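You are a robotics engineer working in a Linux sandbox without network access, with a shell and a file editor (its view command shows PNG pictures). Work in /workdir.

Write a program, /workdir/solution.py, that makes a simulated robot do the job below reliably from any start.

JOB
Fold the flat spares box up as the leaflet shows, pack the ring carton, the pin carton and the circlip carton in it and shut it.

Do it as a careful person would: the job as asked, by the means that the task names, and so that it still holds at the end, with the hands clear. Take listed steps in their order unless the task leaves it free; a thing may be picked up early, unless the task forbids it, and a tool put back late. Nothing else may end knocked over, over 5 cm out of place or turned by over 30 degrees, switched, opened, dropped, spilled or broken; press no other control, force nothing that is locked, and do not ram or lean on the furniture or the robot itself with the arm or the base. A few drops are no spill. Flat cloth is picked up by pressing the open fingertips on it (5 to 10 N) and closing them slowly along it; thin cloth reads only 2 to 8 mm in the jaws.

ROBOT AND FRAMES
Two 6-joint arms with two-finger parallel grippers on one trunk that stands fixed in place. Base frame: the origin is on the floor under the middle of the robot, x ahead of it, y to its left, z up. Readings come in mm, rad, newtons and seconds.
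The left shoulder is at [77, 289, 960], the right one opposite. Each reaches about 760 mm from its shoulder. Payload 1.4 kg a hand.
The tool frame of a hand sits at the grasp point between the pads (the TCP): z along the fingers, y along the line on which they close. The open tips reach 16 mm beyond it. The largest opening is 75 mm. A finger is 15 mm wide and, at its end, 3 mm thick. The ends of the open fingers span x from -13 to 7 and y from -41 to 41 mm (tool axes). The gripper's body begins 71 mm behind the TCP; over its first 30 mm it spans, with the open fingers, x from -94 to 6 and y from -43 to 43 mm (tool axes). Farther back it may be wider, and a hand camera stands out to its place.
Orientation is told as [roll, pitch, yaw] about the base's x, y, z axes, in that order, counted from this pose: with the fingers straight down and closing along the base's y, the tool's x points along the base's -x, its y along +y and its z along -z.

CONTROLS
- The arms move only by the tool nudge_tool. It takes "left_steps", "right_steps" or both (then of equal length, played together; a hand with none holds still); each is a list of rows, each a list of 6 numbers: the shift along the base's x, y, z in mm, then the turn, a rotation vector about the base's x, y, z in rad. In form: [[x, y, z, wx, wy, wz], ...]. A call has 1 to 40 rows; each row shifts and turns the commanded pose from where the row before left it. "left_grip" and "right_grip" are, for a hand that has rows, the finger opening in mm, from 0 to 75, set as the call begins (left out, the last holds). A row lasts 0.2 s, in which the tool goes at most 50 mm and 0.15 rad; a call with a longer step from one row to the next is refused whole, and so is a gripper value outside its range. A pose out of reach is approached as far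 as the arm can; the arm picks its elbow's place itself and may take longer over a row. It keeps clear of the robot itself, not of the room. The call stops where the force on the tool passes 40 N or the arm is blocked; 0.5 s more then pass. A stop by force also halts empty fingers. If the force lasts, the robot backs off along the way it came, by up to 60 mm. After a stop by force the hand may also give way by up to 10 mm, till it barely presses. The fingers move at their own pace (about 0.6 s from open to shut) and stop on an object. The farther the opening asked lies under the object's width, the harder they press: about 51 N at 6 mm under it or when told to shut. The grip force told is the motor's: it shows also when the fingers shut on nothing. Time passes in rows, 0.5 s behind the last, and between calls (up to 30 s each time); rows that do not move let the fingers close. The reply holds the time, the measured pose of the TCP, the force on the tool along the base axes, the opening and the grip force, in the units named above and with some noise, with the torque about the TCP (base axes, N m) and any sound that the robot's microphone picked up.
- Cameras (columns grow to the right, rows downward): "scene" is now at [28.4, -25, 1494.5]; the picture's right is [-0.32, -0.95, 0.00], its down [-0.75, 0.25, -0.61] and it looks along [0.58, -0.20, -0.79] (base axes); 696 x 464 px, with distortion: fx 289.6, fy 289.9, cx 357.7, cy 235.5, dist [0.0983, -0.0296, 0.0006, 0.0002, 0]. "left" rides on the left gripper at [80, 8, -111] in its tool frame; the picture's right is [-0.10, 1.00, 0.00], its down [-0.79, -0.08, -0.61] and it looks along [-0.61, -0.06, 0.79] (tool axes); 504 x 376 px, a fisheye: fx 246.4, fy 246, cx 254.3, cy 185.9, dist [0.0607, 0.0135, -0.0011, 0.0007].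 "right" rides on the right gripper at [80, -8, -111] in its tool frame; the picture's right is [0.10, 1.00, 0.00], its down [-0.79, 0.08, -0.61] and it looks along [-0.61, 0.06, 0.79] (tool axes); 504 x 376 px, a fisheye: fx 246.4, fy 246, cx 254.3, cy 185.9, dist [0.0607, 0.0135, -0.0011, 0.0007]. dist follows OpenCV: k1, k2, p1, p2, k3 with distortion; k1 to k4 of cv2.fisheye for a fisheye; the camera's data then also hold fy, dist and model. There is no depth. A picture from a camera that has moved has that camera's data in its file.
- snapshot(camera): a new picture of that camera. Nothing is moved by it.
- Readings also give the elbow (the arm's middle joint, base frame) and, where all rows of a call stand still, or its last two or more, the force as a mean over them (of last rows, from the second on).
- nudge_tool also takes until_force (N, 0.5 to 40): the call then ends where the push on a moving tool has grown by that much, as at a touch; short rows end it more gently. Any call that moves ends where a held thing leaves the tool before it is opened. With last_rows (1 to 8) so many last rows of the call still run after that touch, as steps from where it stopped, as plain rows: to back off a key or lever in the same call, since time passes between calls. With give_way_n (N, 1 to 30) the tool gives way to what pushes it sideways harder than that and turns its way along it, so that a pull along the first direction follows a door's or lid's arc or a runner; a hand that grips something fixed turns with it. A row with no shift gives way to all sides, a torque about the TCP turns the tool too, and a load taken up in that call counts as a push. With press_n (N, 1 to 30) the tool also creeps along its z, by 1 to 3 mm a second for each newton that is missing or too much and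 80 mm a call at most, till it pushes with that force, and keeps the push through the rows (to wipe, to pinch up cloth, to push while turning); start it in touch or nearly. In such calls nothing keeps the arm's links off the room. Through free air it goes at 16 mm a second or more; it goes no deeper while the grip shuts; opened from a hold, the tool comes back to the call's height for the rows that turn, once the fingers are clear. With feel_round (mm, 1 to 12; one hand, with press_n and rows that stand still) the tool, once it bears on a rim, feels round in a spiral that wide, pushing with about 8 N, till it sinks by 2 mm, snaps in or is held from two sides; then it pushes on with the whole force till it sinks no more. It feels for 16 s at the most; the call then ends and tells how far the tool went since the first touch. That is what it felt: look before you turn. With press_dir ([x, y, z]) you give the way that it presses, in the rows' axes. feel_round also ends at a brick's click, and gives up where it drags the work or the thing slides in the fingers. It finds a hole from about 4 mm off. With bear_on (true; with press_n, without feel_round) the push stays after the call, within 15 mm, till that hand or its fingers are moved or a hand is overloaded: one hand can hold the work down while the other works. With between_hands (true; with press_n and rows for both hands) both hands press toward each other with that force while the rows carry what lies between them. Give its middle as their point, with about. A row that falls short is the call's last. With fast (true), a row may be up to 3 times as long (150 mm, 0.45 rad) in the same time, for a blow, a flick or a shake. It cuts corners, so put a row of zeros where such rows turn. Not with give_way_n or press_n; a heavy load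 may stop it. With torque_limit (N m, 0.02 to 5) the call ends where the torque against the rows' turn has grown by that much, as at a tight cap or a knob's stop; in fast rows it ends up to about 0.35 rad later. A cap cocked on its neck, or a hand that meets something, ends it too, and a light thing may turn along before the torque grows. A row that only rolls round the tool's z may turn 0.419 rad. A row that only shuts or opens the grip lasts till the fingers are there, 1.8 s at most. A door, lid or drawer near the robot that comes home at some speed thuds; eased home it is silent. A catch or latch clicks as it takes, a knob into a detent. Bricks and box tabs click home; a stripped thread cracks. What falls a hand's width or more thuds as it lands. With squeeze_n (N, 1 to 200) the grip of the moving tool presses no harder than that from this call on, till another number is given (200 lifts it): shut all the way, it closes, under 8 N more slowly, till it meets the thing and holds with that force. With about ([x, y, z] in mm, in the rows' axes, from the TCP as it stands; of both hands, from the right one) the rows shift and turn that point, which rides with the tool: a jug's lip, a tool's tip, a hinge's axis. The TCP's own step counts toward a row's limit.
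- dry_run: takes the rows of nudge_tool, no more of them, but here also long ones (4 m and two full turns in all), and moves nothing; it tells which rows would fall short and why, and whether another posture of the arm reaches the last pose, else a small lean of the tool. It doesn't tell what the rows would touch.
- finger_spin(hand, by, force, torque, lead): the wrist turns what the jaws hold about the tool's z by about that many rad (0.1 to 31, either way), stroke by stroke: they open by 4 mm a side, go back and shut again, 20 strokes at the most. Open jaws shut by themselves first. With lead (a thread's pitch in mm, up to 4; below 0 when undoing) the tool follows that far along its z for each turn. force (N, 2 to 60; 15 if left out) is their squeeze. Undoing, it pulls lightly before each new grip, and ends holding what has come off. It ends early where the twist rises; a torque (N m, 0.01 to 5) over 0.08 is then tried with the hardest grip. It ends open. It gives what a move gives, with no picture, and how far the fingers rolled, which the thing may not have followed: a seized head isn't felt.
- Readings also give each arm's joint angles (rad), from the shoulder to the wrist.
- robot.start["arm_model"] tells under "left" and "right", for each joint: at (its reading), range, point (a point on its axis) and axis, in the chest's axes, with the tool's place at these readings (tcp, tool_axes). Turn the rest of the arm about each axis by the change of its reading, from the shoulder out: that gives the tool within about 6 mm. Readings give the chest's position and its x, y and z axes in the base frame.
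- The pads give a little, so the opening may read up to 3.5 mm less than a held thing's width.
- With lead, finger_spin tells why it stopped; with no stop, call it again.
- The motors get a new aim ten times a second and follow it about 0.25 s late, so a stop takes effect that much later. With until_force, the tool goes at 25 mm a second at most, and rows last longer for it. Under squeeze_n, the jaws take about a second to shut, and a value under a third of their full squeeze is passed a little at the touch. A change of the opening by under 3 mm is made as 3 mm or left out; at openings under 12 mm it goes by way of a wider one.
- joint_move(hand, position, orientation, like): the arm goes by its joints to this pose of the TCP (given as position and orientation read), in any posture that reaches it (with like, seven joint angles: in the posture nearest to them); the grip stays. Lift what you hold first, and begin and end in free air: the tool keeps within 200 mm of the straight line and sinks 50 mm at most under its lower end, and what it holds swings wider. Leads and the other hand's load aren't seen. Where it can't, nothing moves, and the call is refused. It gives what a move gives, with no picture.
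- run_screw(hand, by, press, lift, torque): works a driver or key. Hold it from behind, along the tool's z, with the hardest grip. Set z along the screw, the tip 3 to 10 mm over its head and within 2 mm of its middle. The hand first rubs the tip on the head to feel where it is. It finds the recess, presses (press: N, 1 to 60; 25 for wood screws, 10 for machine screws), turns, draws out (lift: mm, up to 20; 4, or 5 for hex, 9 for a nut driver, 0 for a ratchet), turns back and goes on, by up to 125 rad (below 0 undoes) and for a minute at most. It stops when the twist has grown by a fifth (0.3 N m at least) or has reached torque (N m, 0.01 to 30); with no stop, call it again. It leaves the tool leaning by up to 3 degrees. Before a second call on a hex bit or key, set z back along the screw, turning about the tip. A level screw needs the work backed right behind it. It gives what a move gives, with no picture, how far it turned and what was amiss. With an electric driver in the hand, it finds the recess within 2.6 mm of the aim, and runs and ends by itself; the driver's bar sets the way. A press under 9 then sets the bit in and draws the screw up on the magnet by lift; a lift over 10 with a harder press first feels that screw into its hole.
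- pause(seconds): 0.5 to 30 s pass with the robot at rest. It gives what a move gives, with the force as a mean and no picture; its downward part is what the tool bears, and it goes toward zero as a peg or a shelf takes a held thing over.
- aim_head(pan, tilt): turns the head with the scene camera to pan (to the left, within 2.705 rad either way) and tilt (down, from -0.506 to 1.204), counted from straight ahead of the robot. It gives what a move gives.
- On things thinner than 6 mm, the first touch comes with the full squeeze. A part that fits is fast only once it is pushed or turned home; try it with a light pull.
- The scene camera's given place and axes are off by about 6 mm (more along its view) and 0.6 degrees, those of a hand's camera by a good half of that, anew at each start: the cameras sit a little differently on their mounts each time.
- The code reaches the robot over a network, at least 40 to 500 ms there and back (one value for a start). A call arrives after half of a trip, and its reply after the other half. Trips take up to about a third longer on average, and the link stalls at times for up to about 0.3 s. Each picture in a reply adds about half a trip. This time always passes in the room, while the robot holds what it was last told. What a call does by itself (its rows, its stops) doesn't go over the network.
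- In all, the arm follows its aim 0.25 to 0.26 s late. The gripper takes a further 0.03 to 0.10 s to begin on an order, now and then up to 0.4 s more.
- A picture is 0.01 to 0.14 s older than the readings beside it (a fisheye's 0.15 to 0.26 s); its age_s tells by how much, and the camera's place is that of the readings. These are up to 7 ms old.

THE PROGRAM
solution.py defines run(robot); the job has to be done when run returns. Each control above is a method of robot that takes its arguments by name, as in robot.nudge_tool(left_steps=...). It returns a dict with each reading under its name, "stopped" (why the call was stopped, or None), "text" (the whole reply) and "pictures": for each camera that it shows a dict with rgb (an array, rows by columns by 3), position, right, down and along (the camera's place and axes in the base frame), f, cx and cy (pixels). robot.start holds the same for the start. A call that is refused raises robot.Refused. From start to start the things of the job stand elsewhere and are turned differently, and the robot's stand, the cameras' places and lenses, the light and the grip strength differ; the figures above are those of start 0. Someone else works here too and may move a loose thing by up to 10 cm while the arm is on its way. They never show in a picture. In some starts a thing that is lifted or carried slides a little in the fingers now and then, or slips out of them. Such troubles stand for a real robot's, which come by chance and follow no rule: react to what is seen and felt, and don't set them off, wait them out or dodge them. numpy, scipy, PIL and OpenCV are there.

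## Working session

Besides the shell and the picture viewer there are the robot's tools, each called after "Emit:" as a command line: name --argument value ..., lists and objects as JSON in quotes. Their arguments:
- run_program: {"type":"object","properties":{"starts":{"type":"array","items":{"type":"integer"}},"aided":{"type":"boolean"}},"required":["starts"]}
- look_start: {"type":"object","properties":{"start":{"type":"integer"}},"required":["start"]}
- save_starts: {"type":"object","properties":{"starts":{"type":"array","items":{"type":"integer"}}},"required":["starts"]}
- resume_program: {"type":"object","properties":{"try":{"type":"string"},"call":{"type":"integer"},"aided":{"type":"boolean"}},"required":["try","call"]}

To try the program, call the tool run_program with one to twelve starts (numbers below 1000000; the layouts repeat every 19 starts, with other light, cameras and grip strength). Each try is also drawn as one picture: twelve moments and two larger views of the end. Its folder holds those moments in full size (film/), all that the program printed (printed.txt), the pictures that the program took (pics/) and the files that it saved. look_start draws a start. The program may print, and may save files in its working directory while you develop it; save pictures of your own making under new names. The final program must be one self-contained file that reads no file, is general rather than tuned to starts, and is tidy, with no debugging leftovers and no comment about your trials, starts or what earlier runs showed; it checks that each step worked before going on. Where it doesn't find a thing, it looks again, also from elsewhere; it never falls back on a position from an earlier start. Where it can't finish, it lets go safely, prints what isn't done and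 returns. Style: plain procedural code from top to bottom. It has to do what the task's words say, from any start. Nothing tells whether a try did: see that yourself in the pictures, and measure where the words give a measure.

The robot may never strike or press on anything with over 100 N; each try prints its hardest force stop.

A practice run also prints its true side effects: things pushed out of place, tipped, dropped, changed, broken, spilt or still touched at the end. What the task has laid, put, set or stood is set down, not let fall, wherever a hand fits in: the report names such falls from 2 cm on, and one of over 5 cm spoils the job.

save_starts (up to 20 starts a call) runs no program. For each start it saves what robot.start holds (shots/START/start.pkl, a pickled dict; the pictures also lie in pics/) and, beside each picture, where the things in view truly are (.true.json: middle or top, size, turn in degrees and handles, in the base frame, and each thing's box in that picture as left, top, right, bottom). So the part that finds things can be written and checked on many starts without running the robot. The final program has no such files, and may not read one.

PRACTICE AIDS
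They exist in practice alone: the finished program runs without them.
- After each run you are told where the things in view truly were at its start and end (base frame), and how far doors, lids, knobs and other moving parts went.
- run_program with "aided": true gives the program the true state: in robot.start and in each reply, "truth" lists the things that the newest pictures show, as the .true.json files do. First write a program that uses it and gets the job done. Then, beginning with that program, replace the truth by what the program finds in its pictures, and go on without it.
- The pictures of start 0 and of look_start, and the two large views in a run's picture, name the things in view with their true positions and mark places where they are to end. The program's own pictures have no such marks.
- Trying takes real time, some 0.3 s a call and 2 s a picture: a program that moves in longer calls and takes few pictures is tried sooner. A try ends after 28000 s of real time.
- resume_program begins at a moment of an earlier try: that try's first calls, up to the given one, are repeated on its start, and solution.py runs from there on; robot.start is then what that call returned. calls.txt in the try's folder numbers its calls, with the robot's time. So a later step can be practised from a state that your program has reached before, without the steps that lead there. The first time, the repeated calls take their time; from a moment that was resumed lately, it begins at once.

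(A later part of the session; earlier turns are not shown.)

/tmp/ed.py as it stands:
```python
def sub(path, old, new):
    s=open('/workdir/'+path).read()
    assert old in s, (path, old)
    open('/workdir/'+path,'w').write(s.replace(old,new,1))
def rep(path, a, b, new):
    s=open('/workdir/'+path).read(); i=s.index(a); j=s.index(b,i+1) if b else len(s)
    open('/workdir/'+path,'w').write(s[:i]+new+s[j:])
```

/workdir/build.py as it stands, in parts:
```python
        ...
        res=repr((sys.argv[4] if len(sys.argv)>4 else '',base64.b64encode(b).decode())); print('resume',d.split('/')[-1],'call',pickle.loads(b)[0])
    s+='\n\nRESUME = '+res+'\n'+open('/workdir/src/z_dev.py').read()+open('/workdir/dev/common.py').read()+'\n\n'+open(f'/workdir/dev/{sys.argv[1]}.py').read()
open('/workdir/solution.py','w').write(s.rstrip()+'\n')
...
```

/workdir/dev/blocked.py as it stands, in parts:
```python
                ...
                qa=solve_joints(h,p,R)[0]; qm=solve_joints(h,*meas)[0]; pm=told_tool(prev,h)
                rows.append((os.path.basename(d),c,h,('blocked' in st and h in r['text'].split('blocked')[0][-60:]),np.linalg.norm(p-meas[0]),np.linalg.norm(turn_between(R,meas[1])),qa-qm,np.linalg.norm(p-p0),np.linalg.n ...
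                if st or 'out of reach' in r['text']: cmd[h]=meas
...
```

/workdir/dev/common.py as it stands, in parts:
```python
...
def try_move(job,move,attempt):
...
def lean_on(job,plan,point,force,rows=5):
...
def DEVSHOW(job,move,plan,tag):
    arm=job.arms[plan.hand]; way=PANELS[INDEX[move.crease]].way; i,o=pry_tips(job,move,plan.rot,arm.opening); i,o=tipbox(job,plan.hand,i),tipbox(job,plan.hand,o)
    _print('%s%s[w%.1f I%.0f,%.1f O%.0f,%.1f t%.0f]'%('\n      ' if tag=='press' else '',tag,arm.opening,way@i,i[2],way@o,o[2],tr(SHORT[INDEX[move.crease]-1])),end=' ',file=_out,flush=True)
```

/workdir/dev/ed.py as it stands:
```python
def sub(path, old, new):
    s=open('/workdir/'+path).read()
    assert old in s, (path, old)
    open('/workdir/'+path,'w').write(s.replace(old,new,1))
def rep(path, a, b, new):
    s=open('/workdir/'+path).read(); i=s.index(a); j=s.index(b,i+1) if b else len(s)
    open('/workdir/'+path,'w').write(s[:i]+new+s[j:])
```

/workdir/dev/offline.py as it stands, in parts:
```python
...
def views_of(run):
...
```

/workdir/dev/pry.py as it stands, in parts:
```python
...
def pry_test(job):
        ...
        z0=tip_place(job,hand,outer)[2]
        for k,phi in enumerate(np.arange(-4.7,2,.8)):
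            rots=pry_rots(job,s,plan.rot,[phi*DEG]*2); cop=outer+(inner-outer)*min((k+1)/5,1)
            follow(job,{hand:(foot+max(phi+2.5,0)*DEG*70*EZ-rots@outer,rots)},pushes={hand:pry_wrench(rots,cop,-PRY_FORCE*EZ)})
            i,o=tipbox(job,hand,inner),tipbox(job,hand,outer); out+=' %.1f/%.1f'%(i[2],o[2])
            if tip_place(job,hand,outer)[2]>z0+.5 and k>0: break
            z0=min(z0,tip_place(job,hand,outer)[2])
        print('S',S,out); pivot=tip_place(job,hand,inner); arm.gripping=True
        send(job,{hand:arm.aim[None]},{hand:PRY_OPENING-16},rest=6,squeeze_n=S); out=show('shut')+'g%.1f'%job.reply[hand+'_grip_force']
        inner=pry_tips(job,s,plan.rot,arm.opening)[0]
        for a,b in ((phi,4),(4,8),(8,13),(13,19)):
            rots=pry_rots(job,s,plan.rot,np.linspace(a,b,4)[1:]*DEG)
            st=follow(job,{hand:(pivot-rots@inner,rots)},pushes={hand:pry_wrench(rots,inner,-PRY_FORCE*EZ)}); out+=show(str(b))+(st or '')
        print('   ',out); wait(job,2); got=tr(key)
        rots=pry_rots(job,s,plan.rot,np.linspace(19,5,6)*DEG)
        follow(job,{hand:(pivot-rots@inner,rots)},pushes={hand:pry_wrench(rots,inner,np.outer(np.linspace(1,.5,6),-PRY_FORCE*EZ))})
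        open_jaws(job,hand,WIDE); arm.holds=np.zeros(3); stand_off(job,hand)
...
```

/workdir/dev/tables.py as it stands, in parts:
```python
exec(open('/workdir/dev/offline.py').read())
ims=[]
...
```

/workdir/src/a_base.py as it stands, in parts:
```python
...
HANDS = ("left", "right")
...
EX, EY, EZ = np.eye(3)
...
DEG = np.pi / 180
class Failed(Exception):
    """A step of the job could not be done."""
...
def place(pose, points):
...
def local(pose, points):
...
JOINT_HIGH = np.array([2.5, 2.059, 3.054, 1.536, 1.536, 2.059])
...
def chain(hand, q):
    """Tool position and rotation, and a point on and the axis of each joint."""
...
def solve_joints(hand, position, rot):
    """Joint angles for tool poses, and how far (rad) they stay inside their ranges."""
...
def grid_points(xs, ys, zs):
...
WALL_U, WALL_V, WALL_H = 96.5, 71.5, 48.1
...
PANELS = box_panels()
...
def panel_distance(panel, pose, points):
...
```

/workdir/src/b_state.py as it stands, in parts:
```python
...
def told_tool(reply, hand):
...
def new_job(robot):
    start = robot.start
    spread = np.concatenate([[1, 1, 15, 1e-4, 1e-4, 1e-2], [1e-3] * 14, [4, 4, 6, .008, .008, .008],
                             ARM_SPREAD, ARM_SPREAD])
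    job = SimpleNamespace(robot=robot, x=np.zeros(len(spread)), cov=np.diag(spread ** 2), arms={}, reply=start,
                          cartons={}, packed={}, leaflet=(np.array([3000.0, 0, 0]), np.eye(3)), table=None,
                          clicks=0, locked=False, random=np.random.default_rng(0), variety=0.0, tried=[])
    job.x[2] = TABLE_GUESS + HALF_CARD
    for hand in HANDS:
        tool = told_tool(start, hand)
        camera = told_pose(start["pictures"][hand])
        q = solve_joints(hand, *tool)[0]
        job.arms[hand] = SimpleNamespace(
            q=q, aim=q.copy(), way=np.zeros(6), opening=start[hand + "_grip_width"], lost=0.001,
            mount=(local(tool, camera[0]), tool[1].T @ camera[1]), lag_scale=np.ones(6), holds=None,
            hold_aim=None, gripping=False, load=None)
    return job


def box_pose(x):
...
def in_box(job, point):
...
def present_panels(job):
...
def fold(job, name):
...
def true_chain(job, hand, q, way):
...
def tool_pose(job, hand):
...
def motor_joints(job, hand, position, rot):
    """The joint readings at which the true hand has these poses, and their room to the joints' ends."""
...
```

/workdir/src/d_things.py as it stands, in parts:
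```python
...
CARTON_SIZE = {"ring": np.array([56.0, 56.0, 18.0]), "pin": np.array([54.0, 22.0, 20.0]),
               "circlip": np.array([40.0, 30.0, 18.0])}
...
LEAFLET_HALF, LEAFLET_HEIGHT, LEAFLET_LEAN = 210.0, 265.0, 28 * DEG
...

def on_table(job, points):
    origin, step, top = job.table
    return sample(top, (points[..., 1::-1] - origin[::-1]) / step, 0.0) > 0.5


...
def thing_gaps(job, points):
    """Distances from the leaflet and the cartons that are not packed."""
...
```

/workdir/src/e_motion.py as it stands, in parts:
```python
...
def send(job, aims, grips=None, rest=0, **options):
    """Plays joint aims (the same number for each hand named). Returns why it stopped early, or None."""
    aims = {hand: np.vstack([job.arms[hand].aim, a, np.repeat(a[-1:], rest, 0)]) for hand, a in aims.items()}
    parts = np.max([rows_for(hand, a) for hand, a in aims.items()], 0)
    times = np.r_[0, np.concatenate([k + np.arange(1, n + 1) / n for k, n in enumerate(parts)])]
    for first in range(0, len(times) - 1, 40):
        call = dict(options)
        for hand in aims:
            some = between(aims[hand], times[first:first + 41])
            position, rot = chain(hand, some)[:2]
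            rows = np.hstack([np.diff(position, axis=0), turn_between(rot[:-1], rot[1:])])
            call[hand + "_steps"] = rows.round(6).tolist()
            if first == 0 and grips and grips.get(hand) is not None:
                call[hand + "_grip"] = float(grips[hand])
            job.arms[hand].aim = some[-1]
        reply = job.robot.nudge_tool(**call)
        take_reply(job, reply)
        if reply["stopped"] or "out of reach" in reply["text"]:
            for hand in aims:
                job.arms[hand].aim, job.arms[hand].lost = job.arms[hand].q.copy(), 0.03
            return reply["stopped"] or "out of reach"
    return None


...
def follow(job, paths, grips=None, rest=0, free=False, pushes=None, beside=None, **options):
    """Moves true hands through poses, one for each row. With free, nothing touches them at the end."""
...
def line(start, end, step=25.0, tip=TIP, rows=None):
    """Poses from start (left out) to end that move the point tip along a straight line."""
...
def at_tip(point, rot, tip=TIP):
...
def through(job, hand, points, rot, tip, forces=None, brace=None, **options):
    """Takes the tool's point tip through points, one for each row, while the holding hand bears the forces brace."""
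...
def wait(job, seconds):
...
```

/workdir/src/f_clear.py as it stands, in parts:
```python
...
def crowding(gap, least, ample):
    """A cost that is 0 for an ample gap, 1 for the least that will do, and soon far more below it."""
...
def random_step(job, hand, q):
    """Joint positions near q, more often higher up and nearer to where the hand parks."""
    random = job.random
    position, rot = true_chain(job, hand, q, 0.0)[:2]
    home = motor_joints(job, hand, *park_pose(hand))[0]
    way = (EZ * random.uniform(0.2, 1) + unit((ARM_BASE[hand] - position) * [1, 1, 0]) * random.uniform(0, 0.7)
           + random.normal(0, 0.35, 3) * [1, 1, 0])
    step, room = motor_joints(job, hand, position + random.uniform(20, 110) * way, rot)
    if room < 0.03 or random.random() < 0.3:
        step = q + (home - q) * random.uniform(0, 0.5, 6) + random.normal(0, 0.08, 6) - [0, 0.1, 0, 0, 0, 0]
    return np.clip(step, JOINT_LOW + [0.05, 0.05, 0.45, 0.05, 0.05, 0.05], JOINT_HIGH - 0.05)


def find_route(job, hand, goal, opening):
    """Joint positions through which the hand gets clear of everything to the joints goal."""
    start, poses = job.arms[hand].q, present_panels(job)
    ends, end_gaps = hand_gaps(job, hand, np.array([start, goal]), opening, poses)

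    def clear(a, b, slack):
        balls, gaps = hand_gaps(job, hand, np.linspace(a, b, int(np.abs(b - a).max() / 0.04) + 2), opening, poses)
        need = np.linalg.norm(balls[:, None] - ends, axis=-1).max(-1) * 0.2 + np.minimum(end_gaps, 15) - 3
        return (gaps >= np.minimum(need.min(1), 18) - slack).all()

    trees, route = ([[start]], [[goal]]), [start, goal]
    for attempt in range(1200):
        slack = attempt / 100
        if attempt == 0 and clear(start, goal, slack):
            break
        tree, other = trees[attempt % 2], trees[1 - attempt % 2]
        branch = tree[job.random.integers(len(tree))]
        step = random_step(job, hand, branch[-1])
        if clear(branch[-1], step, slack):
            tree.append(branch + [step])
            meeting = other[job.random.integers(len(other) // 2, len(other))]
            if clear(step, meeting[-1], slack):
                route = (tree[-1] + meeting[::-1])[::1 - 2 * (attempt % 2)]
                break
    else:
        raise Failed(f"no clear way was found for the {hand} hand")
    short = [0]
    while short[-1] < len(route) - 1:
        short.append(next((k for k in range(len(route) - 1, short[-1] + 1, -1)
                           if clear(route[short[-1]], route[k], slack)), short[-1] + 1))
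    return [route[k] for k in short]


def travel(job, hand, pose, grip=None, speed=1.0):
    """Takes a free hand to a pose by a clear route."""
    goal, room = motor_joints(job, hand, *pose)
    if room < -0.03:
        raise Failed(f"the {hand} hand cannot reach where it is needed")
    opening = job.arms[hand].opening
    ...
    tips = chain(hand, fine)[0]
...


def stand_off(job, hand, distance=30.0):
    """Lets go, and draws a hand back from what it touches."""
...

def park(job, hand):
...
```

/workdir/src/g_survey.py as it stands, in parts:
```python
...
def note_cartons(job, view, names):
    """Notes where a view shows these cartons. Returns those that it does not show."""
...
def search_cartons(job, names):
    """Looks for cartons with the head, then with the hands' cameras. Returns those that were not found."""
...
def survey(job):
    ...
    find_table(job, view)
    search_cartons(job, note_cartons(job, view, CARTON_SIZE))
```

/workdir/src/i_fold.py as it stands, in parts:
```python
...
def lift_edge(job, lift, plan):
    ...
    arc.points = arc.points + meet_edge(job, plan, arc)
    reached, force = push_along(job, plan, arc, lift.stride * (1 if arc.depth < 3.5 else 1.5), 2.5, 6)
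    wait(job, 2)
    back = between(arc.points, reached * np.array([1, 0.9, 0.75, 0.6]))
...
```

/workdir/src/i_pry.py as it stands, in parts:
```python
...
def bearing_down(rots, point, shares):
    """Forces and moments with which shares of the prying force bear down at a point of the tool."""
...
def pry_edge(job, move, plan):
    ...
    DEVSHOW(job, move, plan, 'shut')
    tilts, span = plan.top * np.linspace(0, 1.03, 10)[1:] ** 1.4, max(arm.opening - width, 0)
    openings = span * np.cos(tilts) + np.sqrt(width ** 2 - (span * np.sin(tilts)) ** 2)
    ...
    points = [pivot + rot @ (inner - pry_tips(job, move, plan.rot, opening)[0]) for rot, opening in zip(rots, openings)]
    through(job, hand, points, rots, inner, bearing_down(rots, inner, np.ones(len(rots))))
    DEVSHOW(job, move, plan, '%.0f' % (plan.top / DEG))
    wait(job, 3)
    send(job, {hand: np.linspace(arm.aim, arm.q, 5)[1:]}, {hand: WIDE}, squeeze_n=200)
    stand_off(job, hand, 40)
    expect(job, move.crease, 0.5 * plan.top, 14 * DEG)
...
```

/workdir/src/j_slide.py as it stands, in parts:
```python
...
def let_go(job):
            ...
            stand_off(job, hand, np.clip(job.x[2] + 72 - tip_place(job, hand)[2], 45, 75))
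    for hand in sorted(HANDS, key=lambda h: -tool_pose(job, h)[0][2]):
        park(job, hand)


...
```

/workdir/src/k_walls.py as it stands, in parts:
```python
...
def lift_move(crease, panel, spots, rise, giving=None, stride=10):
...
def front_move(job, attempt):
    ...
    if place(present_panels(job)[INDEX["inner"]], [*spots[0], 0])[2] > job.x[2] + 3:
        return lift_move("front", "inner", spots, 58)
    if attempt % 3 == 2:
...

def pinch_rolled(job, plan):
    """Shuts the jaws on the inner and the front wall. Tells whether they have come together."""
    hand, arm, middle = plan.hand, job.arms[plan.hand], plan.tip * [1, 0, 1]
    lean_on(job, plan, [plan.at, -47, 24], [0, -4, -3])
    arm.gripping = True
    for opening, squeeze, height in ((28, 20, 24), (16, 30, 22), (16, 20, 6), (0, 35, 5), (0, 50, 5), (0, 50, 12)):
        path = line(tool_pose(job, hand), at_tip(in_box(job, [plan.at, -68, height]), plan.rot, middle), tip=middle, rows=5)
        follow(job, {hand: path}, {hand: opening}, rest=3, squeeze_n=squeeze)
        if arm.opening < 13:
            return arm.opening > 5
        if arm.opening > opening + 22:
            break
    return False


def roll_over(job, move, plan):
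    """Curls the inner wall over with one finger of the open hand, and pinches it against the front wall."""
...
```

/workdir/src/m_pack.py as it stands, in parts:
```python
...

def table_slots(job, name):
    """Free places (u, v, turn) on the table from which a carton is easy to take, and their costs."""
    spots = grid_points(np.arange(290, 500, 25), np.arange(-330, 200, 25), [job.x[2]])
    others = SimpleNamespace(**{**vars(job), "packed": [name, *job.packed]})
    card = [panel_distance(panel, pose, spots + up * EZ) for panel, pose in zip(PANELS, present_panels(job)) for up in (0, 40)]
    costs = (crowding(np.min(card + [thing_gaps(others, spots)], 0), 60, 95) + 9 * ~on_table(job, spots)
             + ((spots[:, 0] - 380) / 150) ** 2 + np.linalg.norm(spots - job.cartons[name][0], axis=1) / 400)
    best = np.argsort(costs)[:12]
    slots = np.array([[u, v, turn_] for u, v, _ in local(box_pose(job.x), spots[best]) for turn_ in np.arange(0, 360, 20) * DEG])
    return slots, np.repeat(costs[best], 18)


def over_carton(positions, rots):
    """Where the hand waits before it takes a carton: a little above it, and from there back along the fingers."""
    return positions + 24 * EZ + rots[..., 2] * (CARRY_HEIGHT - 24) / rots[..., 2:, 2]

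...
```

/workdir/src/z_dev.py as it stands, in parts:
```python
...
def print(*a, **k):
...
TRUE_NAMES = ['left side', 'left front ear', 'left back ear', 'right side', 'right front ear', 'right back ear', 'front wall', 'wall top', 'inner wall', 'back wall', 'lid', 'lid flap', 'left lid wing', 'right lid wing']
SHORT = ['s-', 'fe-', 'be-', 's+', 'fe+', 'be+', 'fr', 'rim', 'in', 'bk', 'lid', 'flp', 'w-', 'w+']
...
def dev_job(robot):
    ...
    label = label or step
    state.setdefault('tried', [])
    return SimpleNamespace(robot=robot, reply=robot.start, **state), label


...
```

```bash
cd /workdir && python3 dev/trace.py 081_start12 300 326 right fr,rim,in,fe-,fe+,s-,s+ | cut -c1-170;  python3 dev/trace.py 081_start27 270 283 right fr,rim,in | cut -c1-150; python3 dev/trace.py 081_start37 391 398 right fr,rim,in | cut -c1-150
```

```text
300 4  [   6.4 -103.9    6.4] [   7.2 -181.    -0.9] w75 F [ 0. -0.  5.] {'in': 3, 'rim': 8, 'fe-': 72, 's+': 77, 'fe+': 97, 's-': 77} z0 740.0 
301 8  [  6.2 -95.6   8.2] [   6.8 -172.7    1.1] w75 F [ -3. -10.   3.] {'in': 3, 'rim': 7, 'fe-': 72, 'fe+': 97, 's+': 77, 's-': 77} z0 740.0 
302 4  [  7.1 -90.5  27.1] [   7.6 -167.4   18.6] w75 F [ 1. -5. -3.] {'in': 8, 'rim': 14, 'fr': 4, 'fe-': 72, 'fe+': 97, 's+': 77, 's-': 77} z0 740.0 
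303 4  [ -3.7 -84.5  40.8] [  -3.2 -161.4   32.4] w75 F [-0. -6. -4.] {'in': 11, 'rim': 18, 'fr': 9, 'fe-': 72, 'fe+': 97, 's+': 77, 's-': 77} z0 740.0 
304 4  [ -3.5 -76.4  53.5] [  -3.1 -153.3   45. ] w75 F [ 0. -4. -4.] {'in': 14, 'rim': 22, 'fr': 14, 'fe-': 72, 'fe+': 97, 's+': 77, 's-': 77} z0 740.0 
305 4  [ -3.9 -68.6  64.1] [  -3.4 -145.5   55.9] w75 F [-2. -9. -0.] {'in': 14, 'rim': 23, 'fr': 23, 'fe-': 72, 'fe+': 97, 's+': 77, 's-': 77} z0 740.0 
306 4  [ -4.2 -58.7  73.7] [  -3.8 -135.7   65.6] w75 F [ -1. -10.   1.] {'in': 14, 'rim': 23, 'fr': 31, 'fe+': 97, 'fe-': 72, 's+': 77, 's-': 77} z0 740.0 
307 4  [  6.8 -48.9  81.3] [   7.1 -125.9   73.8] w75 F [ -2. -11.   0.] {'in': 14, 'rim': 22, 'fr': 39, 'fe+': 96, 'fe-': 72, 's+': 77, 's-': 77} z0 740.0 
308 4  [  6.5 -42.9  85.6] [   7.1 -119.9   78. ] w75 F [ -3. -10.  -0.] {'in': 13, 'rim': 21, 'fr': 44, 'fe+': 96, 'fe-': 73, 's+': 77, 's-': 76} z0 740.0 
309 4  [  6.  -41.1  87.1] [   7.2 -118.1   79.3] w75 F [-2. -9. -2.] {'in': 13, 'rim': 21, 'fr': 45, 'fe+': 96, 'fe-': 73, 's+': 77, 's-': 75} z0 740.0 
310 0  [  6.1 -40.8  87.3] [   7.3 -117.8   79.3] w75 F [-2. -9. -1.] {'in': 13, 'rim': 21, 'fr': 46, 'fe+': 96, 'fe-': 73, 's+': 77, 's-': 75} z0 740.0 
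311 6  [  0.8 -82.7  96. ] [   1.8 -159.6   87.1] w75 F [-0.  1. -3.] {'in': 5, 'rim': 9, 'fr': 22, 's+': 77, 's-': 75, 'fe+': 96, 'fe-': 72} z0 740.0 
315 0  [ -0.3 -85.4  96.9] [  -0.3 -162.4   88.7] w75 F [-1. -1. -3.] {'in': 5, 'rim': 9, 'fr': 22, 's-': 75, 's+': 77, 'fe+': 96, 'fe-': 72} z0 740.1 
316 0  [ -0.1 -85.2  97.2] [  -0.2 -162.2   88.8] w75 F [-1. -1. -4.] {'in': 5, 'rim': 9, 'fr': 22, 's-': 75, 's+': 77, 'fe+': 96, 'fe-': 72} z0 740.1 
317 0  [  0.3 -84.8  97.6] [   0.3 -161.7   89.2] w75 F [-1. -0. -3.] {'in': 5, 'rim': 9, 'fr': 22, 's-': 75, 's+': 77, 'fe+': 96, 'fe-': 72} z0 740.1 
318 3  [ -7.3 -93.4  72.9] [  -7.5 -170.4   64.7] w75 F [3. 2. 2.] {'in': 5, 'rim': 9, 'fr': 22, 'fe-': 72, 's-': 75, 's+': 77, 'fe+': 96} z0 740.1 
320 4  [-17.3 -93.1  38.2] [ -17.  -170.1   30.3] w75 F [ 1. -0.  3.] {'in': 5, 'rim': 9, 'fr': 22, 'fe-': 72, 'fe+': 96, 's-': 75, 's+': 77} z0 740.1 
321 8  [ -7.3 -79.7  43.3] [  -7.4 -156.6   34.4] w75 F [ -1. -10.   2.] {'in': 6, 'rim': 10, 'fr': 25, 'fe-': 72, 'fe+': 96, 's-': 75, 's+': 77} z0 740.1 
322 4  [-14.2 -54.8  63. ] [ -14.4 -131.2   50.8] w75 F [-0. -4. -5.] {'in': 9, 'rim': 15, 'fr': 40, 'fe-': 72, 'fe+': 96, 's-': 75, 's+': 77} z0 740.1 
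323 0  [-14.3 -53.9  63.7] [ -14.5 -130.3   51.3] w75 F [ 0. -2. -3.] {'in': 9, 'rim': 15, 'fr': 41, 'fe-': 72, 'fe+': 96, 's-': 75, 's+': 77} z0 740.1 
324 6  [-13.  -80.   86.4] [ -12.3 -156.9   78.2] w75 F [-1.  0. -3.] {'in': 5, 'rim': 10, 'fr': 22, 'fe-': 72, 's-': 75, 's+': 77, 'fe+': 96} z0 740.1 
270 0  [ -4.  -83.2  97.3] [ -11.7 -159.4   88.7] w75 F [-1.  0. -3.] {'in': 4, 'rim': 11, 'fr': 22} z0 742.8 
271 3  [-12.1 -93.6  71.4] [ -19.7 -169.9   63.4] w75 F [1. 1. 3.] {'in': 4, 'rim': 11, 'fr': 22} z0 742.8 
273 4  [ -6.9 -94.4  41.9] [ -15.9 -170.5   33.7] w75 F [1. 1. 2.] {'in': 4, 'rim': 11, 'fr': 22} z0 742.9 
274 8  [ -6.4 -79.9  44.3] [ -14.7 -156.1   35.5] w75 F [-6. -6.  2.] {'in': 4, 'rim': 11, 'fr': 23} z0 742.9 
275 4  [ -6.6 -68.6  59.2] [ -14.3 -145.2   50.5] w75 F [-1. -5. -2.] {'in': 6, 'rim': 15, 'fr': 30} z0 742.9 
276 4  [ -6.9 -57.3  70.7] [ -14.5 -133.6   61.8] w75 F [-1. -4. -3.] {'in': 8, 'rim': 17, 'fr': 38} z0 742.9 
277 4  [ -6.9 -45.8  78.6] [ -14.7 -122.1   70.3] w75 F [-1. -3. -4.] {'in': 8, 'rim': 18, 'fr': 45} z0 742.9 
278 4  [ -7.4 -35.1  83.1] [ -15.4 -111.4   75.1] w75 F [-6. -6. -0.] {'in': 8, 'rim': 18, 'fr': 52} z0 742.9 
279 4  [ -7.3 -24.8  86.7] [ -15.8 -101.2   79.3] w75 F [-6. -8.  0.] {'in': 8, 'rim': 19, 'fr': 59} z0 742.9 
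280 4  [ -7.9 -14.3  89.7] [-16.1 -90.8  82.5] w75 F [-6. -7.  1.] {'in': 8, 'rim': 19, 'fr': 66} z0 742.9 
281 4  [-8.2  1.1 92.8] [-16.2 -75.3  85. ] w75 F [-7. -7.  1.] {'in': 8, 'rim': 19, 'fr': 76} z0 742.9 
282 0  [-7.9  1.4 92.7] [-16.2 -75.   85.1] w75 F [-6. -7. -1.] {'in': 8, 'rim': 19, 'fr': 76} z0 742.9 
283 6  [ -1.7 -50.6 117.8] [  -9.4 -126.8  109. ] w75 F [-1.  1. -3.] {'in': 4, 'rim': 11, 'fr': 40} z0 742.9 
391 5  [ -7.8 -92.3  71.2] [ -16.  -168.9   63.2] w75 F [ 9.  1. -1.] {'rim': 11, 'fr': 22} z0 742.6 
393 4  [ -8.9 -91.5  39.2] [ -16.6 -168.1   31.5] w75 F [-0. -1.  2.] {'rim': 11, 'fr': 22} z0 742.7 
394 8  [ -6.4 -80.2  42. ] [ -14.1 -156.7   33.1] w75 F [-9. -4.  2.] {'rim': 11, 'fr': 22} z0 742.7 
395 4  [ -6.4 -65.2  56.1] [ -13.9 -141.7   47.3] w75 F [ 2. -2. -3.] {'in': 3, 'rim': 14, 'fr': 34} z0 742.7 
396 4  [ -6.9 -54.1  66.8] [ -14.3 -130.6   57.5] w75 F [-1. -3. -5.] {'in': 4, 'rim': 16, 'fr': 41} z0 742.7 
397 0  [ -6.8 -53.5  67.8] [ -14.2 -129.9   58.3] w75 F [ 0. -2. -5.] {'in': 4, 'rim': 16, 'fr': 41} z0 742.7 
398 6  [ -0.6 -83.4  90.2] [  -8.9 -159.9   81.5] w75 F [-1.  0. -2.] {'rim': 11, 'fr': 22} z0 742.7 
```

```bash
cd /workdir && cat > dev/pry2.py <<'E'
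exec(open('/workdir/dev/offline.py').read())
for run in sys.argv[1:]:
    log,V=views_of(run); L={c:(n,k,r) for c,n,k,r in log}
    for c,name,kw,r in log:
        if name=='nudge_tool' and kw.get('squeeze_n') in (12,14):
            h='left' if 'left_grip' in kw else 'right'; job=[v for v in V if v.call>c][0].job; B=box_pose(job.x)
            s=''
            R=true_chain(job,h,solve_joints(h,*told_tool(r,h))[0],0.)[1]; y=B[1].T@R[:,1]; tip=local(B,told_tool(r,h)[0])
            way=-EY if kw['squeeze_n']==14 else np.sign(tip[0])*EX
            for d in (-1,0,1,2):
                rr=L[c+d][2]; F=B[1].T@rr[h+'_wrist_force']; s+=' | w%.0f g%.0f out%3.0f z%3.0f'%(rr[h+'_grip_width'],rr[h+'_grip_force'],-F@way,F[2])
            t={SHORT[TRUE_NAMES.index(x['name'][16:])]:round(x['now']) for x in L[c+2][2].get('truth',[]) if x['name'][16:] in TRUE_NAMES}
            k='rim' if kw['squeeze_n']==14 else ('s+' if tip[0]>0 else 's-')
            print(run[4:],c,h[0],k,t.get(k),s)
E
python3 dev/pry2.py $(ls runs | grep ^081)
```

```text
start12 37 l s- 14  | w75 g0 out  4 z 26 | w66 g12 out  1 z 27 | w62 g7 out -4 z 24 | w50 g0 out  1 z 23
start12 94 l s+ 36  | w75 g0 out  2 z 27 | w67 g13 out  2 z 27 | w62 g8 out -4 z 20 | w62 g7 out -3 z 18
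start12 285 r rim 24  | w74 g0 out -0 z 24 | w68 g9 out -1 z 23 | w60 g6 out -5 z 24 | w55 g6 out -1 z 23
start20 37 l s- 14  | w75 g0 out  1 z 26 | w68 g8 out  1 z 25 | w58 g6 out -2 z 23 | w48 g0 out -3 z 22
start20 92 l s+ 12  | w74 g0 out  4 z 26 | w68 g11 out  2 z 26 | w52 g0 out -2 z 17 | w52 g0 out -2 z 17
start20 254 l rim 1  | w75 g0 out -1 z 26 | w69 g13 out  3 z 27 | w56 g0 out -2 z 17 | w52 g0 out -2 z 17
start20 268 l rim 1  | w74 g0 out -2 z 26 | w72 g11 out -0 z 26 | w57 g0 out -3 z 16 | w54 g0 out -1 z 17
start27 38 r s+ 22  | w75 g0 out -3 z 26 | w69 g13 out -0 z 27 | w61 g6 out -2 z 20 | w48 g0 out -2 z 19
start27 95 l s- 36  | w75 g0 out  4 z 25 | w67 g14 out  2 z 26 | w62 g9 out -3 z 24 | w62 g8 out -2 z 24
start27 239 r rim 26  | w74 g0 out  1 z 26 | w67 g14 out  1 z 27 | w61 g8 out -4 z 24 | w55 g7 out -5 z 22
start29 41 l s+ 37  | w75 g0 out -3 z 26 | w68 g12 out -4 z 27 | w64 g9 out -4 z 19 | w64 g8 out -4 z 18
start29 98 l s- 23  | w74 g0 out  4 z 24 | w67 g13 out  2 z 25 | w56 g6 out -4 z 24 | w50 g0 out -1 z 22
start29 254 r rim 18  | w75 g0 out  4 z 26 | w66 g14 out  2 z 28 | w63 g9 out -4 z 25 | w63 g9 out -3 z 26
start32 34 l s- 36  | w75 g0 out  1 z 27 | w66 g13 out -1 z 26 | w62 g7 out -3 z 25 | w62 g7 out -3 z 24
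start32 87 l s+ 12  | w75 g0 out -4 z 27 | w66 g15 out -1 z 26 | w50 g0 out -4 z 18 | w50 g0 out -4 z 17
start32 273 r rim 18  | w75 g0 out -1 z 26 | w69 g12 out -1 z 27 | w65 g9 out -4 z 24 | w65 g9 out -3 z 24
start33 54 l s+ 12  | w75 g0 out -4 z 27 | w68 g14 out -4 z 26 | w63 g5 out -4 z 18 | w48 g0 out -2 z 16
start33 115 l s- 22  | w75 g0 out  4 z 27 | w67 g8 out  2 z 26 | w59 g7 out -4 z 24 | w50 g0 out -5 z 24
start33 259 r rim 7  | w75 g0 out -2 z 27 | w66 g12 out -0 z 26 | w53 g0 out -2 z 22 | w53 g0 out -2 z 23
start36 34 l s- 20  | w75 g0 out  2 z 28 | w64 g14 out  1 z 27 | w55 g6 out -4 z 24 | w49 g0 out -2 z 23
start36 78 l s+ 13  | w74 g0 out -2 z 25 | w72 g13 out -3 z 26 | w68 g8 out -4 z 20 | w49 g0 out -1 z 17
start36 232 l rim 1  | w74 g0 out  2 z 24 | w67 g10 out  3 z 25 | w57 g6 out -6 z 13 | w53 g0 out -4 z 12
start36 246 l rim 16  | w75 g0 out -1 z 26 | w69 g12 out -2 z 24 | w58 g7 out -5 z 15 | w54 g4 out -3 z 15
start37 34 l s+ 6  | w75 g0 out -2 z 27 | w68 g14 out -3 z 27 | w49 g0 out -2 z 18 | w49 g0 out -2 z 19
start37 92 l s- 20  | w74 g0 out  3 z 26 | w67 g11 out  2 z 27 | w54 g0 out -3 z 23 | w50 g0 out -4 z 21
start37 252 l rim 1  | w75 g0 out -5 z 26 | w67 g16 out -2 z 26 | w55 g0 out -2 z 18 | w51 g0 out -4 z 18
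start37 266 l rim 1  | w75 g0 out -1 z 27 | w68 g15 out -2 z 26 | w54 g0 out -3 z 19 | w54 g0 out -3 z 18
start37 299 l rim 1  | w75 g0 out -2 z 26 | w67 g12 out -2 z 27 | w59 g6 out -4 z 17 | w52 g0 out -4 z 17
start37 313 l rim 1  | w75 g0 out -2 z 27 | w68 g14 out -3 z 27 | w54 g0 out -4 z 18 | w54 g0 out -4 z 17
start37 358 r rim 25  | w75 g0 out  3 z 26 | w65 g13 out  2 z 27 | w55 g4 out  0 z 25 | w53 g5 out -3 z 24
start5 34 l s- 48  | w75 g0 out  1 z 27 | w67 g11 out  1 z 28 | w54 g6 out -3 z 24 | w51 g6 out -2 z 21
start5 83 l s+ 23  | w74 g0 out -0 z 27 | w70 g12 out -1 z 26 | w58 g4 out -4 z 16 | w49 g0 out -1 z 24
start5 239 r rim 8  | w75 g0 out -0 z 26 | w68 g15 out  0 z 27 | w62 g7 out -3 z 24 | w54 g0 out -4 z 24
start9 37 l s- 13  | w75 g0 out  3 z 26 | w66 g13 out  3 z 27 | w55 g0 out -2 z 26 | w52 g0 out -4 z 23
start9 93 l s+ 12  | w75 g0 out  2 z 26 | w68 g14 out -2 z 27 | w52 g0 out -3 z 19 | w51 g0 out -2 z 18
start9 229 l rim 1  | w75 g0 out -1 z 26 | w68 g9 out -2 z 25 | w54 g0 out -4 z 16 | w54 g0 out -2 z 18
start9 243 l rim 17  | w75 g0 out -1 z 27 | w68 g11 out  0 z 26 | w61 g7 out -4 z 18 | w54 g6 out -4 z 17
```

```bash
cd /workdir && python3 - <<'E'
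import sys; sys.path.insert(0,'dev')
from ed import *
rep('src/k_walls.py','def pinch_rolled','def roll_over','''def pinch_rolled(job, plan):
    """Shuts the jaws on the feet of the inner and the front wall. Tells whether they have come together."""
    hand, arm, middle = plan.hand, job.arms[plan.hand], plan.tip * [1, 0, 1]
    lean_on(job, plan, [plan.at, -46, 4], [0, -4, -5])
    lean_on(job, plan, [plan.at, -46, 3], [0, -4, -4])
    arm.gripping = True
    for opening, squeeze in ((30, 20), (0, 20), (0, 35), (0, 50), (0, 50), (0, 50)):
        path = line(tool_pose(job, hand), at_tip(in_box(job, [plan.at, -68, 3]), plan.rot, middle), tip=middle, rows=5)
        follow(job, {hand: path}, {hand: opening}, rest=3, pushes={hand: -(3 if squeeze < 40 else 1) * EZ}, squeeze_n=squeeze)
        if arm.opening < 13:
            return arm.opening > 5
    return False


''')
rep('src/f_clear.py','def travel','def stand_off','''def route_poses(job, hand, route):
    """Poses along a route of joint positions, one for each row, that slow down toward its end."""
    fine = np.concatenate([np.linspace(a, b, 30) for a, b in zip(route, route[1:])])
    tips = chain(hand, fine)[0]
    length = np.r_[0, np.cumsum(np.maximum(np.abs(np.diff(fine, axis=0)).max(1) / 0.1,
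                                           np.linalg.norm(np.diff(tips, axis=0), axis=1) / 34) + 1e-6)]
    share = np.sin(np.linspace(0, 1.25, int(length[-1] * 1.2) + 3)[1:]) / np.sin(1.25)
    q = np.stack([np.interp(share * length[-1], length, fine[:, j]) for j in range(6)], 1)
    return true_chain(job, hand, q, 0.0)[:2]


def travel(job, hand, pose, grip=None):
    """Takes a free hand to a pose by a clear route, and by another if the robot declines the first."""
    goal, room = motor_joints(job, hand, *pose)
    if room < -0.03:
        raise Failed(f"the {hand} hand cannot reach where it is needed")
    for attempt in range(3):
        opening = job.arms[hand].opening
        route = find_route(job, hand, goal, opening if grip is None else max(grip, opening), attempt)
        stopped = follow(job, {hand: route_poses(job, hand, route)}, {hand: grip}, free=True)
        if not stopped:
            return
        if stopped != "out of reach":
            break
    raise Failed(f"the {hand} hand was stopped on its way")


''')
sub('src/f_clear.py','''def find_route(job, hand, goal, opening):
    """Joint positions through which the hand gets clear of everything to the joints goal."""''','''def find_route(job, hand, goal, opening, detour):
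    """Joint positions through which the hand gets clear of everything to the joints goal."""''')
sub('src/f_clear.py','''        if attempt == 0 and clear(start, goal, slack):''','''        if attempt == 0 and not detour and clear(start, goal, slack):''')
sub('src/f_clear.py','''    short = [0]
''','''    short = [0, 1] if detour else [0]
''')
sub('src/f_clear.py','JOINT_LOW + [0.05, 0.05, 0.45, 0.05, 0.05, 0.05], JOINT_HIGH - 0.05)','JOINT_LOW + [0.1, 0.1, 0.45, 0.1, 0.1, 0.1], JOINT_HIGH - 0.1)')
sub('src/f_clear.py','if room < 0.03 or random.random() < 0.3:','if room < 0.1 or random.random() < 0.3:')
sub('src/j_slide.py','''    for hand in sorted(HANDS, key=lambda h: -tool_pose(job, h)[0][2]):
        park(job, hand)
''','''    first, second = sorted(HANDS, key=lambda h: -tool_pose(job, h)[0][2])
    try:
        park(job, first)
    except Failed:
        stand_off(job, first)
    park(job, second)
    park(job, first)
''')
# hull for cartons
sub('src/d_things.py','''def on_table(job, points):''','''def note_footing(job):
    """Notes the area between the things that stand on the table, all of which bears a carton for sure."""
    feet = [in_box(job, grid_points([-WALL_U, WALL_U], [-WALL_V, WALL_V], [0])), *(pose[0] for pose in job.cartons.values())]
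    if job.leaflet[0][0] < 2000:
        feet.append(place(job.leaflet, np.outer([-LEAFLET_HALF, LEAFLET_HALF], EY)))
    job.footing = cv2.convexHull(np.vstack(feet)[:, :2].astype(np.float32))


def on_table(job, points):''')
sub('src/g_survey.py','''    search_cartons(job, note_cartons(job, view, CARTON_SIZE))
''','''    search_cartons(job, note_cartons(job, view, CARTON_SIZE))
    note_footing(job)
''')
sub('src/b_state.py','table=None,\n','table=None,\n                          footing=None,\n')
rep('src/m_pack.py','def table_slots','def over_carton','''def table_slots(job, name):
    """Free places (u, v, turn) on the table from which a carton is easy to take, and their costs."""
    spots = grid_points(np.arange(275, 520, 15), np.arange(-330, 330, 15), [job.x[2]])
    spots = spots[[cv2.pointPolygonTest(job.footing, (x, y), True) > -8 for x, y, _ in spots]]
    others = SimpleNamespace(**{**vars(job), "packed": [name, *job.packed]})
    card = [panel_distance(panel, pose, spots + up * EZ) for panel, pose in zip(PANELS, present_panels(job)) for up in (0, 40)]
    costs = (crowding(np.min(card + [thing_gaps(others, spots)], 0), 55, 95)
             + ((spots[:, 0] - 380) / 150) ** 2 + np.linalg.norm(spots - job.cartons[name][0], axis=1) / 400)
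    best = np.argsort(costs)[:12]
    turns = np.arange(0, 360, 20) * DEG
    slots = [[u, v, angle] for u, v, _ in local(box_pose(job.x), spots[best]) for angle in turns]
    return np.reshape(slots, (-1, 3)), np.repeat(costs[best], len(turns))


''')
sub('src/i_fold.py','''lift.stride * (1 if arc.depth < 3.5 else 1.5), 2.5, 6)''','''lift.stride * (1 if arc.depth < 3.5 else 1.5), 2.5,
                                6 + 0.7 * arc.depth)''')
sub('src/k_walls.py','''lift_move("front", "inner", spots, 58)''','''lift_move("front", "inner", spots, 76 - 0.8 * fold(job, "front") / DEG)''')
sub('src/i_pry.py','''    through(job, hand, points, rots, inner, bearing_down(rots, inner, np.ones(len(rots))))
    DEVSHOW(job, move, plan, '%.0f' % (plan.top / DEG))
''','''    for k in range(0, 9, 3):
        follow(job, {hand: (points[k:k + 3] - rots[k:k + 3] @ inner, rots[k:k + 3])}, {hand: width + 2 - 3 * (k % 2)},
               pushes={hand: bearing_down(rots[k:k + 3], inner, np.ones(3))}, squeeze_n=move.squeeze + 1 + k / 3)
        DEVSHOW(job, move, plan, '%.0f' % (tilts[k + 2] / DEG))
''')
sub('src/i_pry.py','''    wait(job, 3)
''','''    wait(job, 3)
    DEVSHOW(job, move, plan, 'w')
''')
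sub('dev/common.py',"[w%.1f I%.0f,%.1f O%.0f,%.1f t%.0f]'%('\\n      ' if tag=='press' else '',tag,arm.opening,","[w%.1f g%.0f z%.0f I%.0f,%.1f O%.0f,%.1f t%.0f]'%('\\n      ' if tag=='press' else '',tag,arm.opening,job.reply[plan.hand+'_grip_force'],job.reply[plan.hand+'_wrist_force'][2],")
sub('src/z_dev.py',"    state.setdefault('tried', [])\n","    state.setdefault('tried', [])\n    state.setdefault('footing', cv2.convexHull(np.array([[200,-190],[400,-180],[630,0],[630,400],[250,150]],np.float32)))\n")
E
grep -n "speed=" src/*.py; grep -n "def take_reply" -A22 src/b_state.py; cat dev/front.py; ./build.py front 081_start37 247
```

```text
192:def take_reply(job, reply):
193-    job.reply = reply
194-    job.clicks += sum(line.count("click") for line in reply["text"].splitlines() if line.startswith("heard"))
195-    for hand in HANDS:
196-        arm = job.arms[hand]
197-        q = solve_joints(hand, *told_tool(reply, hand))[0]
198-        keep = np.exp(-np.linalg.norm(q - arm.q) ** 1.5 / 0.8)
199-        i = np.arange(6, 12) + ARM[hand].start
200-        job.x[i] *= keep
201-        job.cov[i, :] *= keep
202-        job.cov[:, i] *= keep
203-        job.cov[i, i] += (1 - keep ** 2) * ARM_SPREAD[6:12] ** 2
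204-        arm.q, arm.opening = q, reply[hand + "_grip_width"]
205-
206-
207-def arm_shapes(job, hand):
208-    """Point clouds whose hulls cover the hand and the arm's links."""
209-    arm = job.arms[hand]
210-    position, rot, points, axes = true_chain(job, hand, arm.q, arm.way)
211-    ball = unit(grid_points([-1, 0, 1], [-1, 0, 1], [-1, 0, 1]))
212-    links = [np.concatenate([a + (b - a) * s + ball * radius for s in np.linspace(0, 1, 4)])
213-             for a, b, radius in ((points[0] - [0, 0, 60], points[1], 60), (points[1], points[2], 58),
214-                                  (points[2], points[3], 62), (points[3], points[4], 62),
DEV_STEPS=DEV_STEPS[:5]Traceback (most recent call last):
  File "/workdir/./build.py", line 10, in <module>
    b=open(f'{d}/ckpt_{sys.argv[3]}.pkl','rb').read()
      ~~~~^^^^^^^^^^^^^^^^^^^^^^^^^^^^^^^^^^^^
FileNotFoundError: [Errno 2] No such file or directory: '/workdir/runs/081_start37/ckpt_247.pkl'
```

```bash
cd /workdir && echo 'DEV_STEPS=DEV_STEPS[:4]' > dev/front4.py; ./build.py front 081_start37 261
```

```text
resume 081_start37 call 261
```

Emit:
resume_program --try "081_start37" --call 261 --aided true

```text
start 37: the program ran to its end; ended at 899 s after 120 calls; force stops 0; side effects: none; picture: runs/082_start37/film.png
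truly, at the start (base frame, mm): flat spares box middle [338.0, 138.0, 741.0], turned 24.0 degrees; ring carton middle [473.0, -67.0, 749.0], turned -132.0 degrees; flat spares box inside top [338.0, 140.0, 743.0], turned 24.0 degrees; pin carton middle [530.0, -123.0, 750.0], turned 74.0 degrees; circlip carton middle [567.0, -29.0, 749.0], turned 55.0 degrees; flat spares box back wall middle [300.0, 226.0, 741.0], turned to -0.0 degrees (shut 90.0, open 0.0); flat spares box right back ear middle [410.0, 274.0, 741.0], turned to 0.0 degrees (shut 90.0, open 0.0); flat spares box right side middle [449.0, 187.0, 741.0], turned to 0.0 degrees (shut 90.0, open 0.0); flat spares box lid middle [263.0, 309.0, 741.0], turned to -0.0 degrees (shut 90.0, open 0.0); flat spares box left back ear middle [190.0, 177.0, 741.0], turned to 0.0 degrees (shut 90.0, open 0.0); flat spares box right lid wing middle [363.0, 356.0, 741.0], turned to 0.0 degrees (shut 90.0, open 0.0); flat spares box front wall middle [377.0, 51.0, 741.0], turned to -0.0 degrees (shut 90.0, open 0.0); flat spares box left side middle [228.0, 90.0, 741.0], turned to 0.0 degrees (shut 90.0, open 0.0); flat spares box right front ear middle [488.0, 98.0, 741.0], turned to -0.0 degrees (shut 90.0, open 0.0); flat spares box wall top middle [388.0, 26.0, 741.0], turned to -0.0 degrees (shut 90.0, open 0.0); flat spares box left lid wing middle [161.0, 267.0, 741.0], turned to 0.0 degrees (shut 90.0, open 0.0)
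truly, at the end (base frame, mm): flat spares box middle [369.0, 133.0, 742.0], turned 22.0 degrees; ring carton middle [473.0, -67.0, 749.0], turned -132.0 degrees; flat spares box inside top [368.0, 134.0, 743.0], turned 22.0 degrees; pin carton middle [530.0, -123.0, 750.0], turned 74.0 degrees; circlip carton middle [567.0, -29.0, 749.0], turned 55.0 degrees; flat spares box lid flap middle [266.0, 385.0, 741.0], turned to 0.0 degrees (shut 90.0, open 0.0); flat spares box lid middle [298.0, 305.0, 741.0], turned to -0.0 degrees (shut 90.0, open 0.0); leaflet middle [532.0, 431.0, 873.0], turned -46.0 degrees; flat spares box right lid wing middle [399.0, 350.0, 742.0], turned to 0.2 degrees (shut 90.0, open 0.0); flat spares box right back ear middle [406.0, 226.0, 766.0], turned to 81.7 degrees (shut 90.0, open 0.0); flat spares box back wall middle [332.0, 221.0, 741.0], turned to -0.0 degrees (shut 90.0, open 0.0); flat spares box left lid wing middle [195.0, 266.0, 742.0], turned to 0.1 degrees (shut 90.0, open 0.0); flat spares box left back ear middle [274.0, 177.0, 766.0], turned to 72.0 degrees (shut 90.0, open 0.0); flat spares box right side middle [458.0, 169.0, 766.0], turned to 88.7 degrees (shut 90.0, open 0.0); flat spares box left side middle [279.0, 96.0, 766.0], turned to 88.7 degrees (shut 90.0, open 0.0); flat spares box wall top middle [394.0, 69.0, 790.0], turned to 80.5 degrees (shut 90.0, open 0.0)
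truly, parts that move: flat spares box back wall turns from 90 (shut) to 0 (open) degrees: -0 at the start, -0.5 to 0.2 on the way, -0 at the end; flat spares box right back ear turns from 90 (shut) to 0 (open) degrees: 0 at the start, -0.7 to 140.9 on the way, 81.7 at the end; flat spares box right side turns from 90 (shut) to 0 (open) degrees: 0 at the start, 0 to 134.5 on the way, 88.7 at the end; flat spares box lid turns from 90 (shut) to 0 (open) degrees: -0 at the start, -0 to 0.1 on the way, -0 at the end; flat spares box left back ear turns from 90 (shut) to 0 (open) degrees: 0 at the start, -2.3 to 125.6 on the way, 72 at the end; flat spares box right lid wing turns from 90 (shut) to 0 (open) degrees: 0 at the start, 0 to 0.2 on the way, 0.2 at the end; flat spares box front wall turns from 90 (shut) to 0 (open) degrees: -0 at the start, -0 to 98.8 on the way, 89.5 at the end; flat spares box left side turns from 90 (shut) to 0 (open) degrees: 0 at the start, 0 to 135.5 on the way, 88.7 at the end
```

```bash
cd /workdir && ./p "" 420
```

```text
== 082_start37
--- raise_front at call 261, clock 643
 261 >> pry inner: l 0.0/1.1 at [ -15. -171.] z [   0.   -0. -100.] hold [0, 0] [ -0.   0. 100.] var 0.0 0s
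 263 l 64/70 box 367 134 y22 (-4 +0 +0) s- 79 fe- 76 be- 72 s+ 76 fe+ 70 be+ 82/79
      press[w74.5 g0 z27 I101,1.1 O175,-2.1 t1] shut[w68.4 g15 z27 I104,1.7 O172,-1.3 t1] 5[w68.0 g13 z20 I103,1.5 O171,5.1 t5] 13[w59.0 g0 z18 I107,2.3 O165,14.0 t2] 23[w51.8 g0 z18 I107,3.1 O156,21.0 t2] w[w52.2 g0 z18 I107,2.9 O156,21.5 t2]  277 l 75/76 46/47 43/43 box 368 132 y22 (-4 +1 +0)
 277 >> pry inner: l 0.0/1.1 at [ -15. -171.] z [   0.   -0. -100.] hold [0, 0] [  0.   0. 100.] var 0.0 0s
 279 l 63/70 box 368 132 y22 (-4 +1 +0)
      press[w74.9 g0 z26 I101,0.9 O176,-2.3 t2] shut[w68.4 g13 z26 I104,2.2 O173,-0.6 t2] 5[w68.0 g12 z19 I103,1.5 O171,4.8 t5] 13[w54.0 g5 z16 I115,2.0 O168,14.0 t10] 23[w51.5 g2 z16 I116,2.6 O163,21.7 t15] w[w51.5 g2 z16 I116,2.7 O164,22.4 t15]  293 l 72/74 44/45 44/46 box 369 133 y22 (-5 +0 +0)
 293 >> lift inner: r 0.3/1.0 at [ -15. -171.] z [ 17.   9. -98.] hold [-32.   0.] [-25. -45. -86.] var 0.5 1s
 297 r 69/73 box 369 133 y22 (-4 +1 +0)
       pushed 100% 7.2 N  fr 20 rim 20 in 13
 313 r 78/89 41/50 47/48 box 369 133 y22 (-4 +1 +0) fr 6 rim 7/2 in 0
 313 >> lift inner: r 0.3/1.8 at [ -15. -171.] z [ 32.   7. -95.] hold [-32.  40.] [ -7. -31. -95.] var 1.0 1s
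 318 r 96/97 box 369 133 y22 (-3 +0 +0)
       pushed 100% 2.6 N  s- 75 fe- 82 s+ 71 fe+ 81 fr 67 rim 16 in 7
 335 r 84/90 65/73 44/51 box 369 133 y22 (-4 +0 +0) fe- 77 fe+ 70 fr 37 rim 9/4 in 1
--- lock_front at call 335, clock 794
 335 >> roll inner: r 0.1/1.0 at 0 z [ 13.  -0. -99.] hold [-32.  40.] [0. 0. 0.] var 0.0 1s
 337 r 69/77 box 369 133 y22 (-4 +0 +0)
       pushed 99% 8.2 N  fe- 131 s+ 75 fe+ 132 fr 98 rim 56 in 13
 370 r 51/51 box 369 133 y22 (-4 +0 +0) s- 89 fe- 90 s+ 89 fe+ 90 fr 90 rim 77 in 102
   [374] heard: click, click
 377 r 52/54 box 369 133 y22 (-5 +0 +0) rim 80/78 in 99
--- end at call 377, clock 884
```

```bash
cd /workdir && python3 - <<'E'
import sys; sys.path.insert(0,'dev')
from ed import *
rep('src/i_pry.py','    for k in range(0, 9, 3):','    wait(job, 3)','''    follow(job, {hand: (points - rots @ inner, rots)}, {hand: width + 1},
           pushes={hand: bearing_down(rots, inner, np.full(len(rots), 1.15))}, squeeze_n=move.squeeze + 3)
    DEVSHOW(job, move, plan, '%.0f' % (plan.top / DEG))
''')
sub('src/i_pry.py','plan.top * np.linspace(0, 1.03, 10)[1:] ** 1.4,','np.linspace(0, 1.04 * plan.top, int(plan.top / 0.11) + 2)[1:],')
E
cat > dev/pry1.py <<'E'
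def raise_front(job):
    try_move(job,front_move(job,0),0)
DEV_STEPS=[('raise_front',raise_front)]
E
./build.py pry1 081_start37 261
```

```text
resume 081_start37 call 261
```

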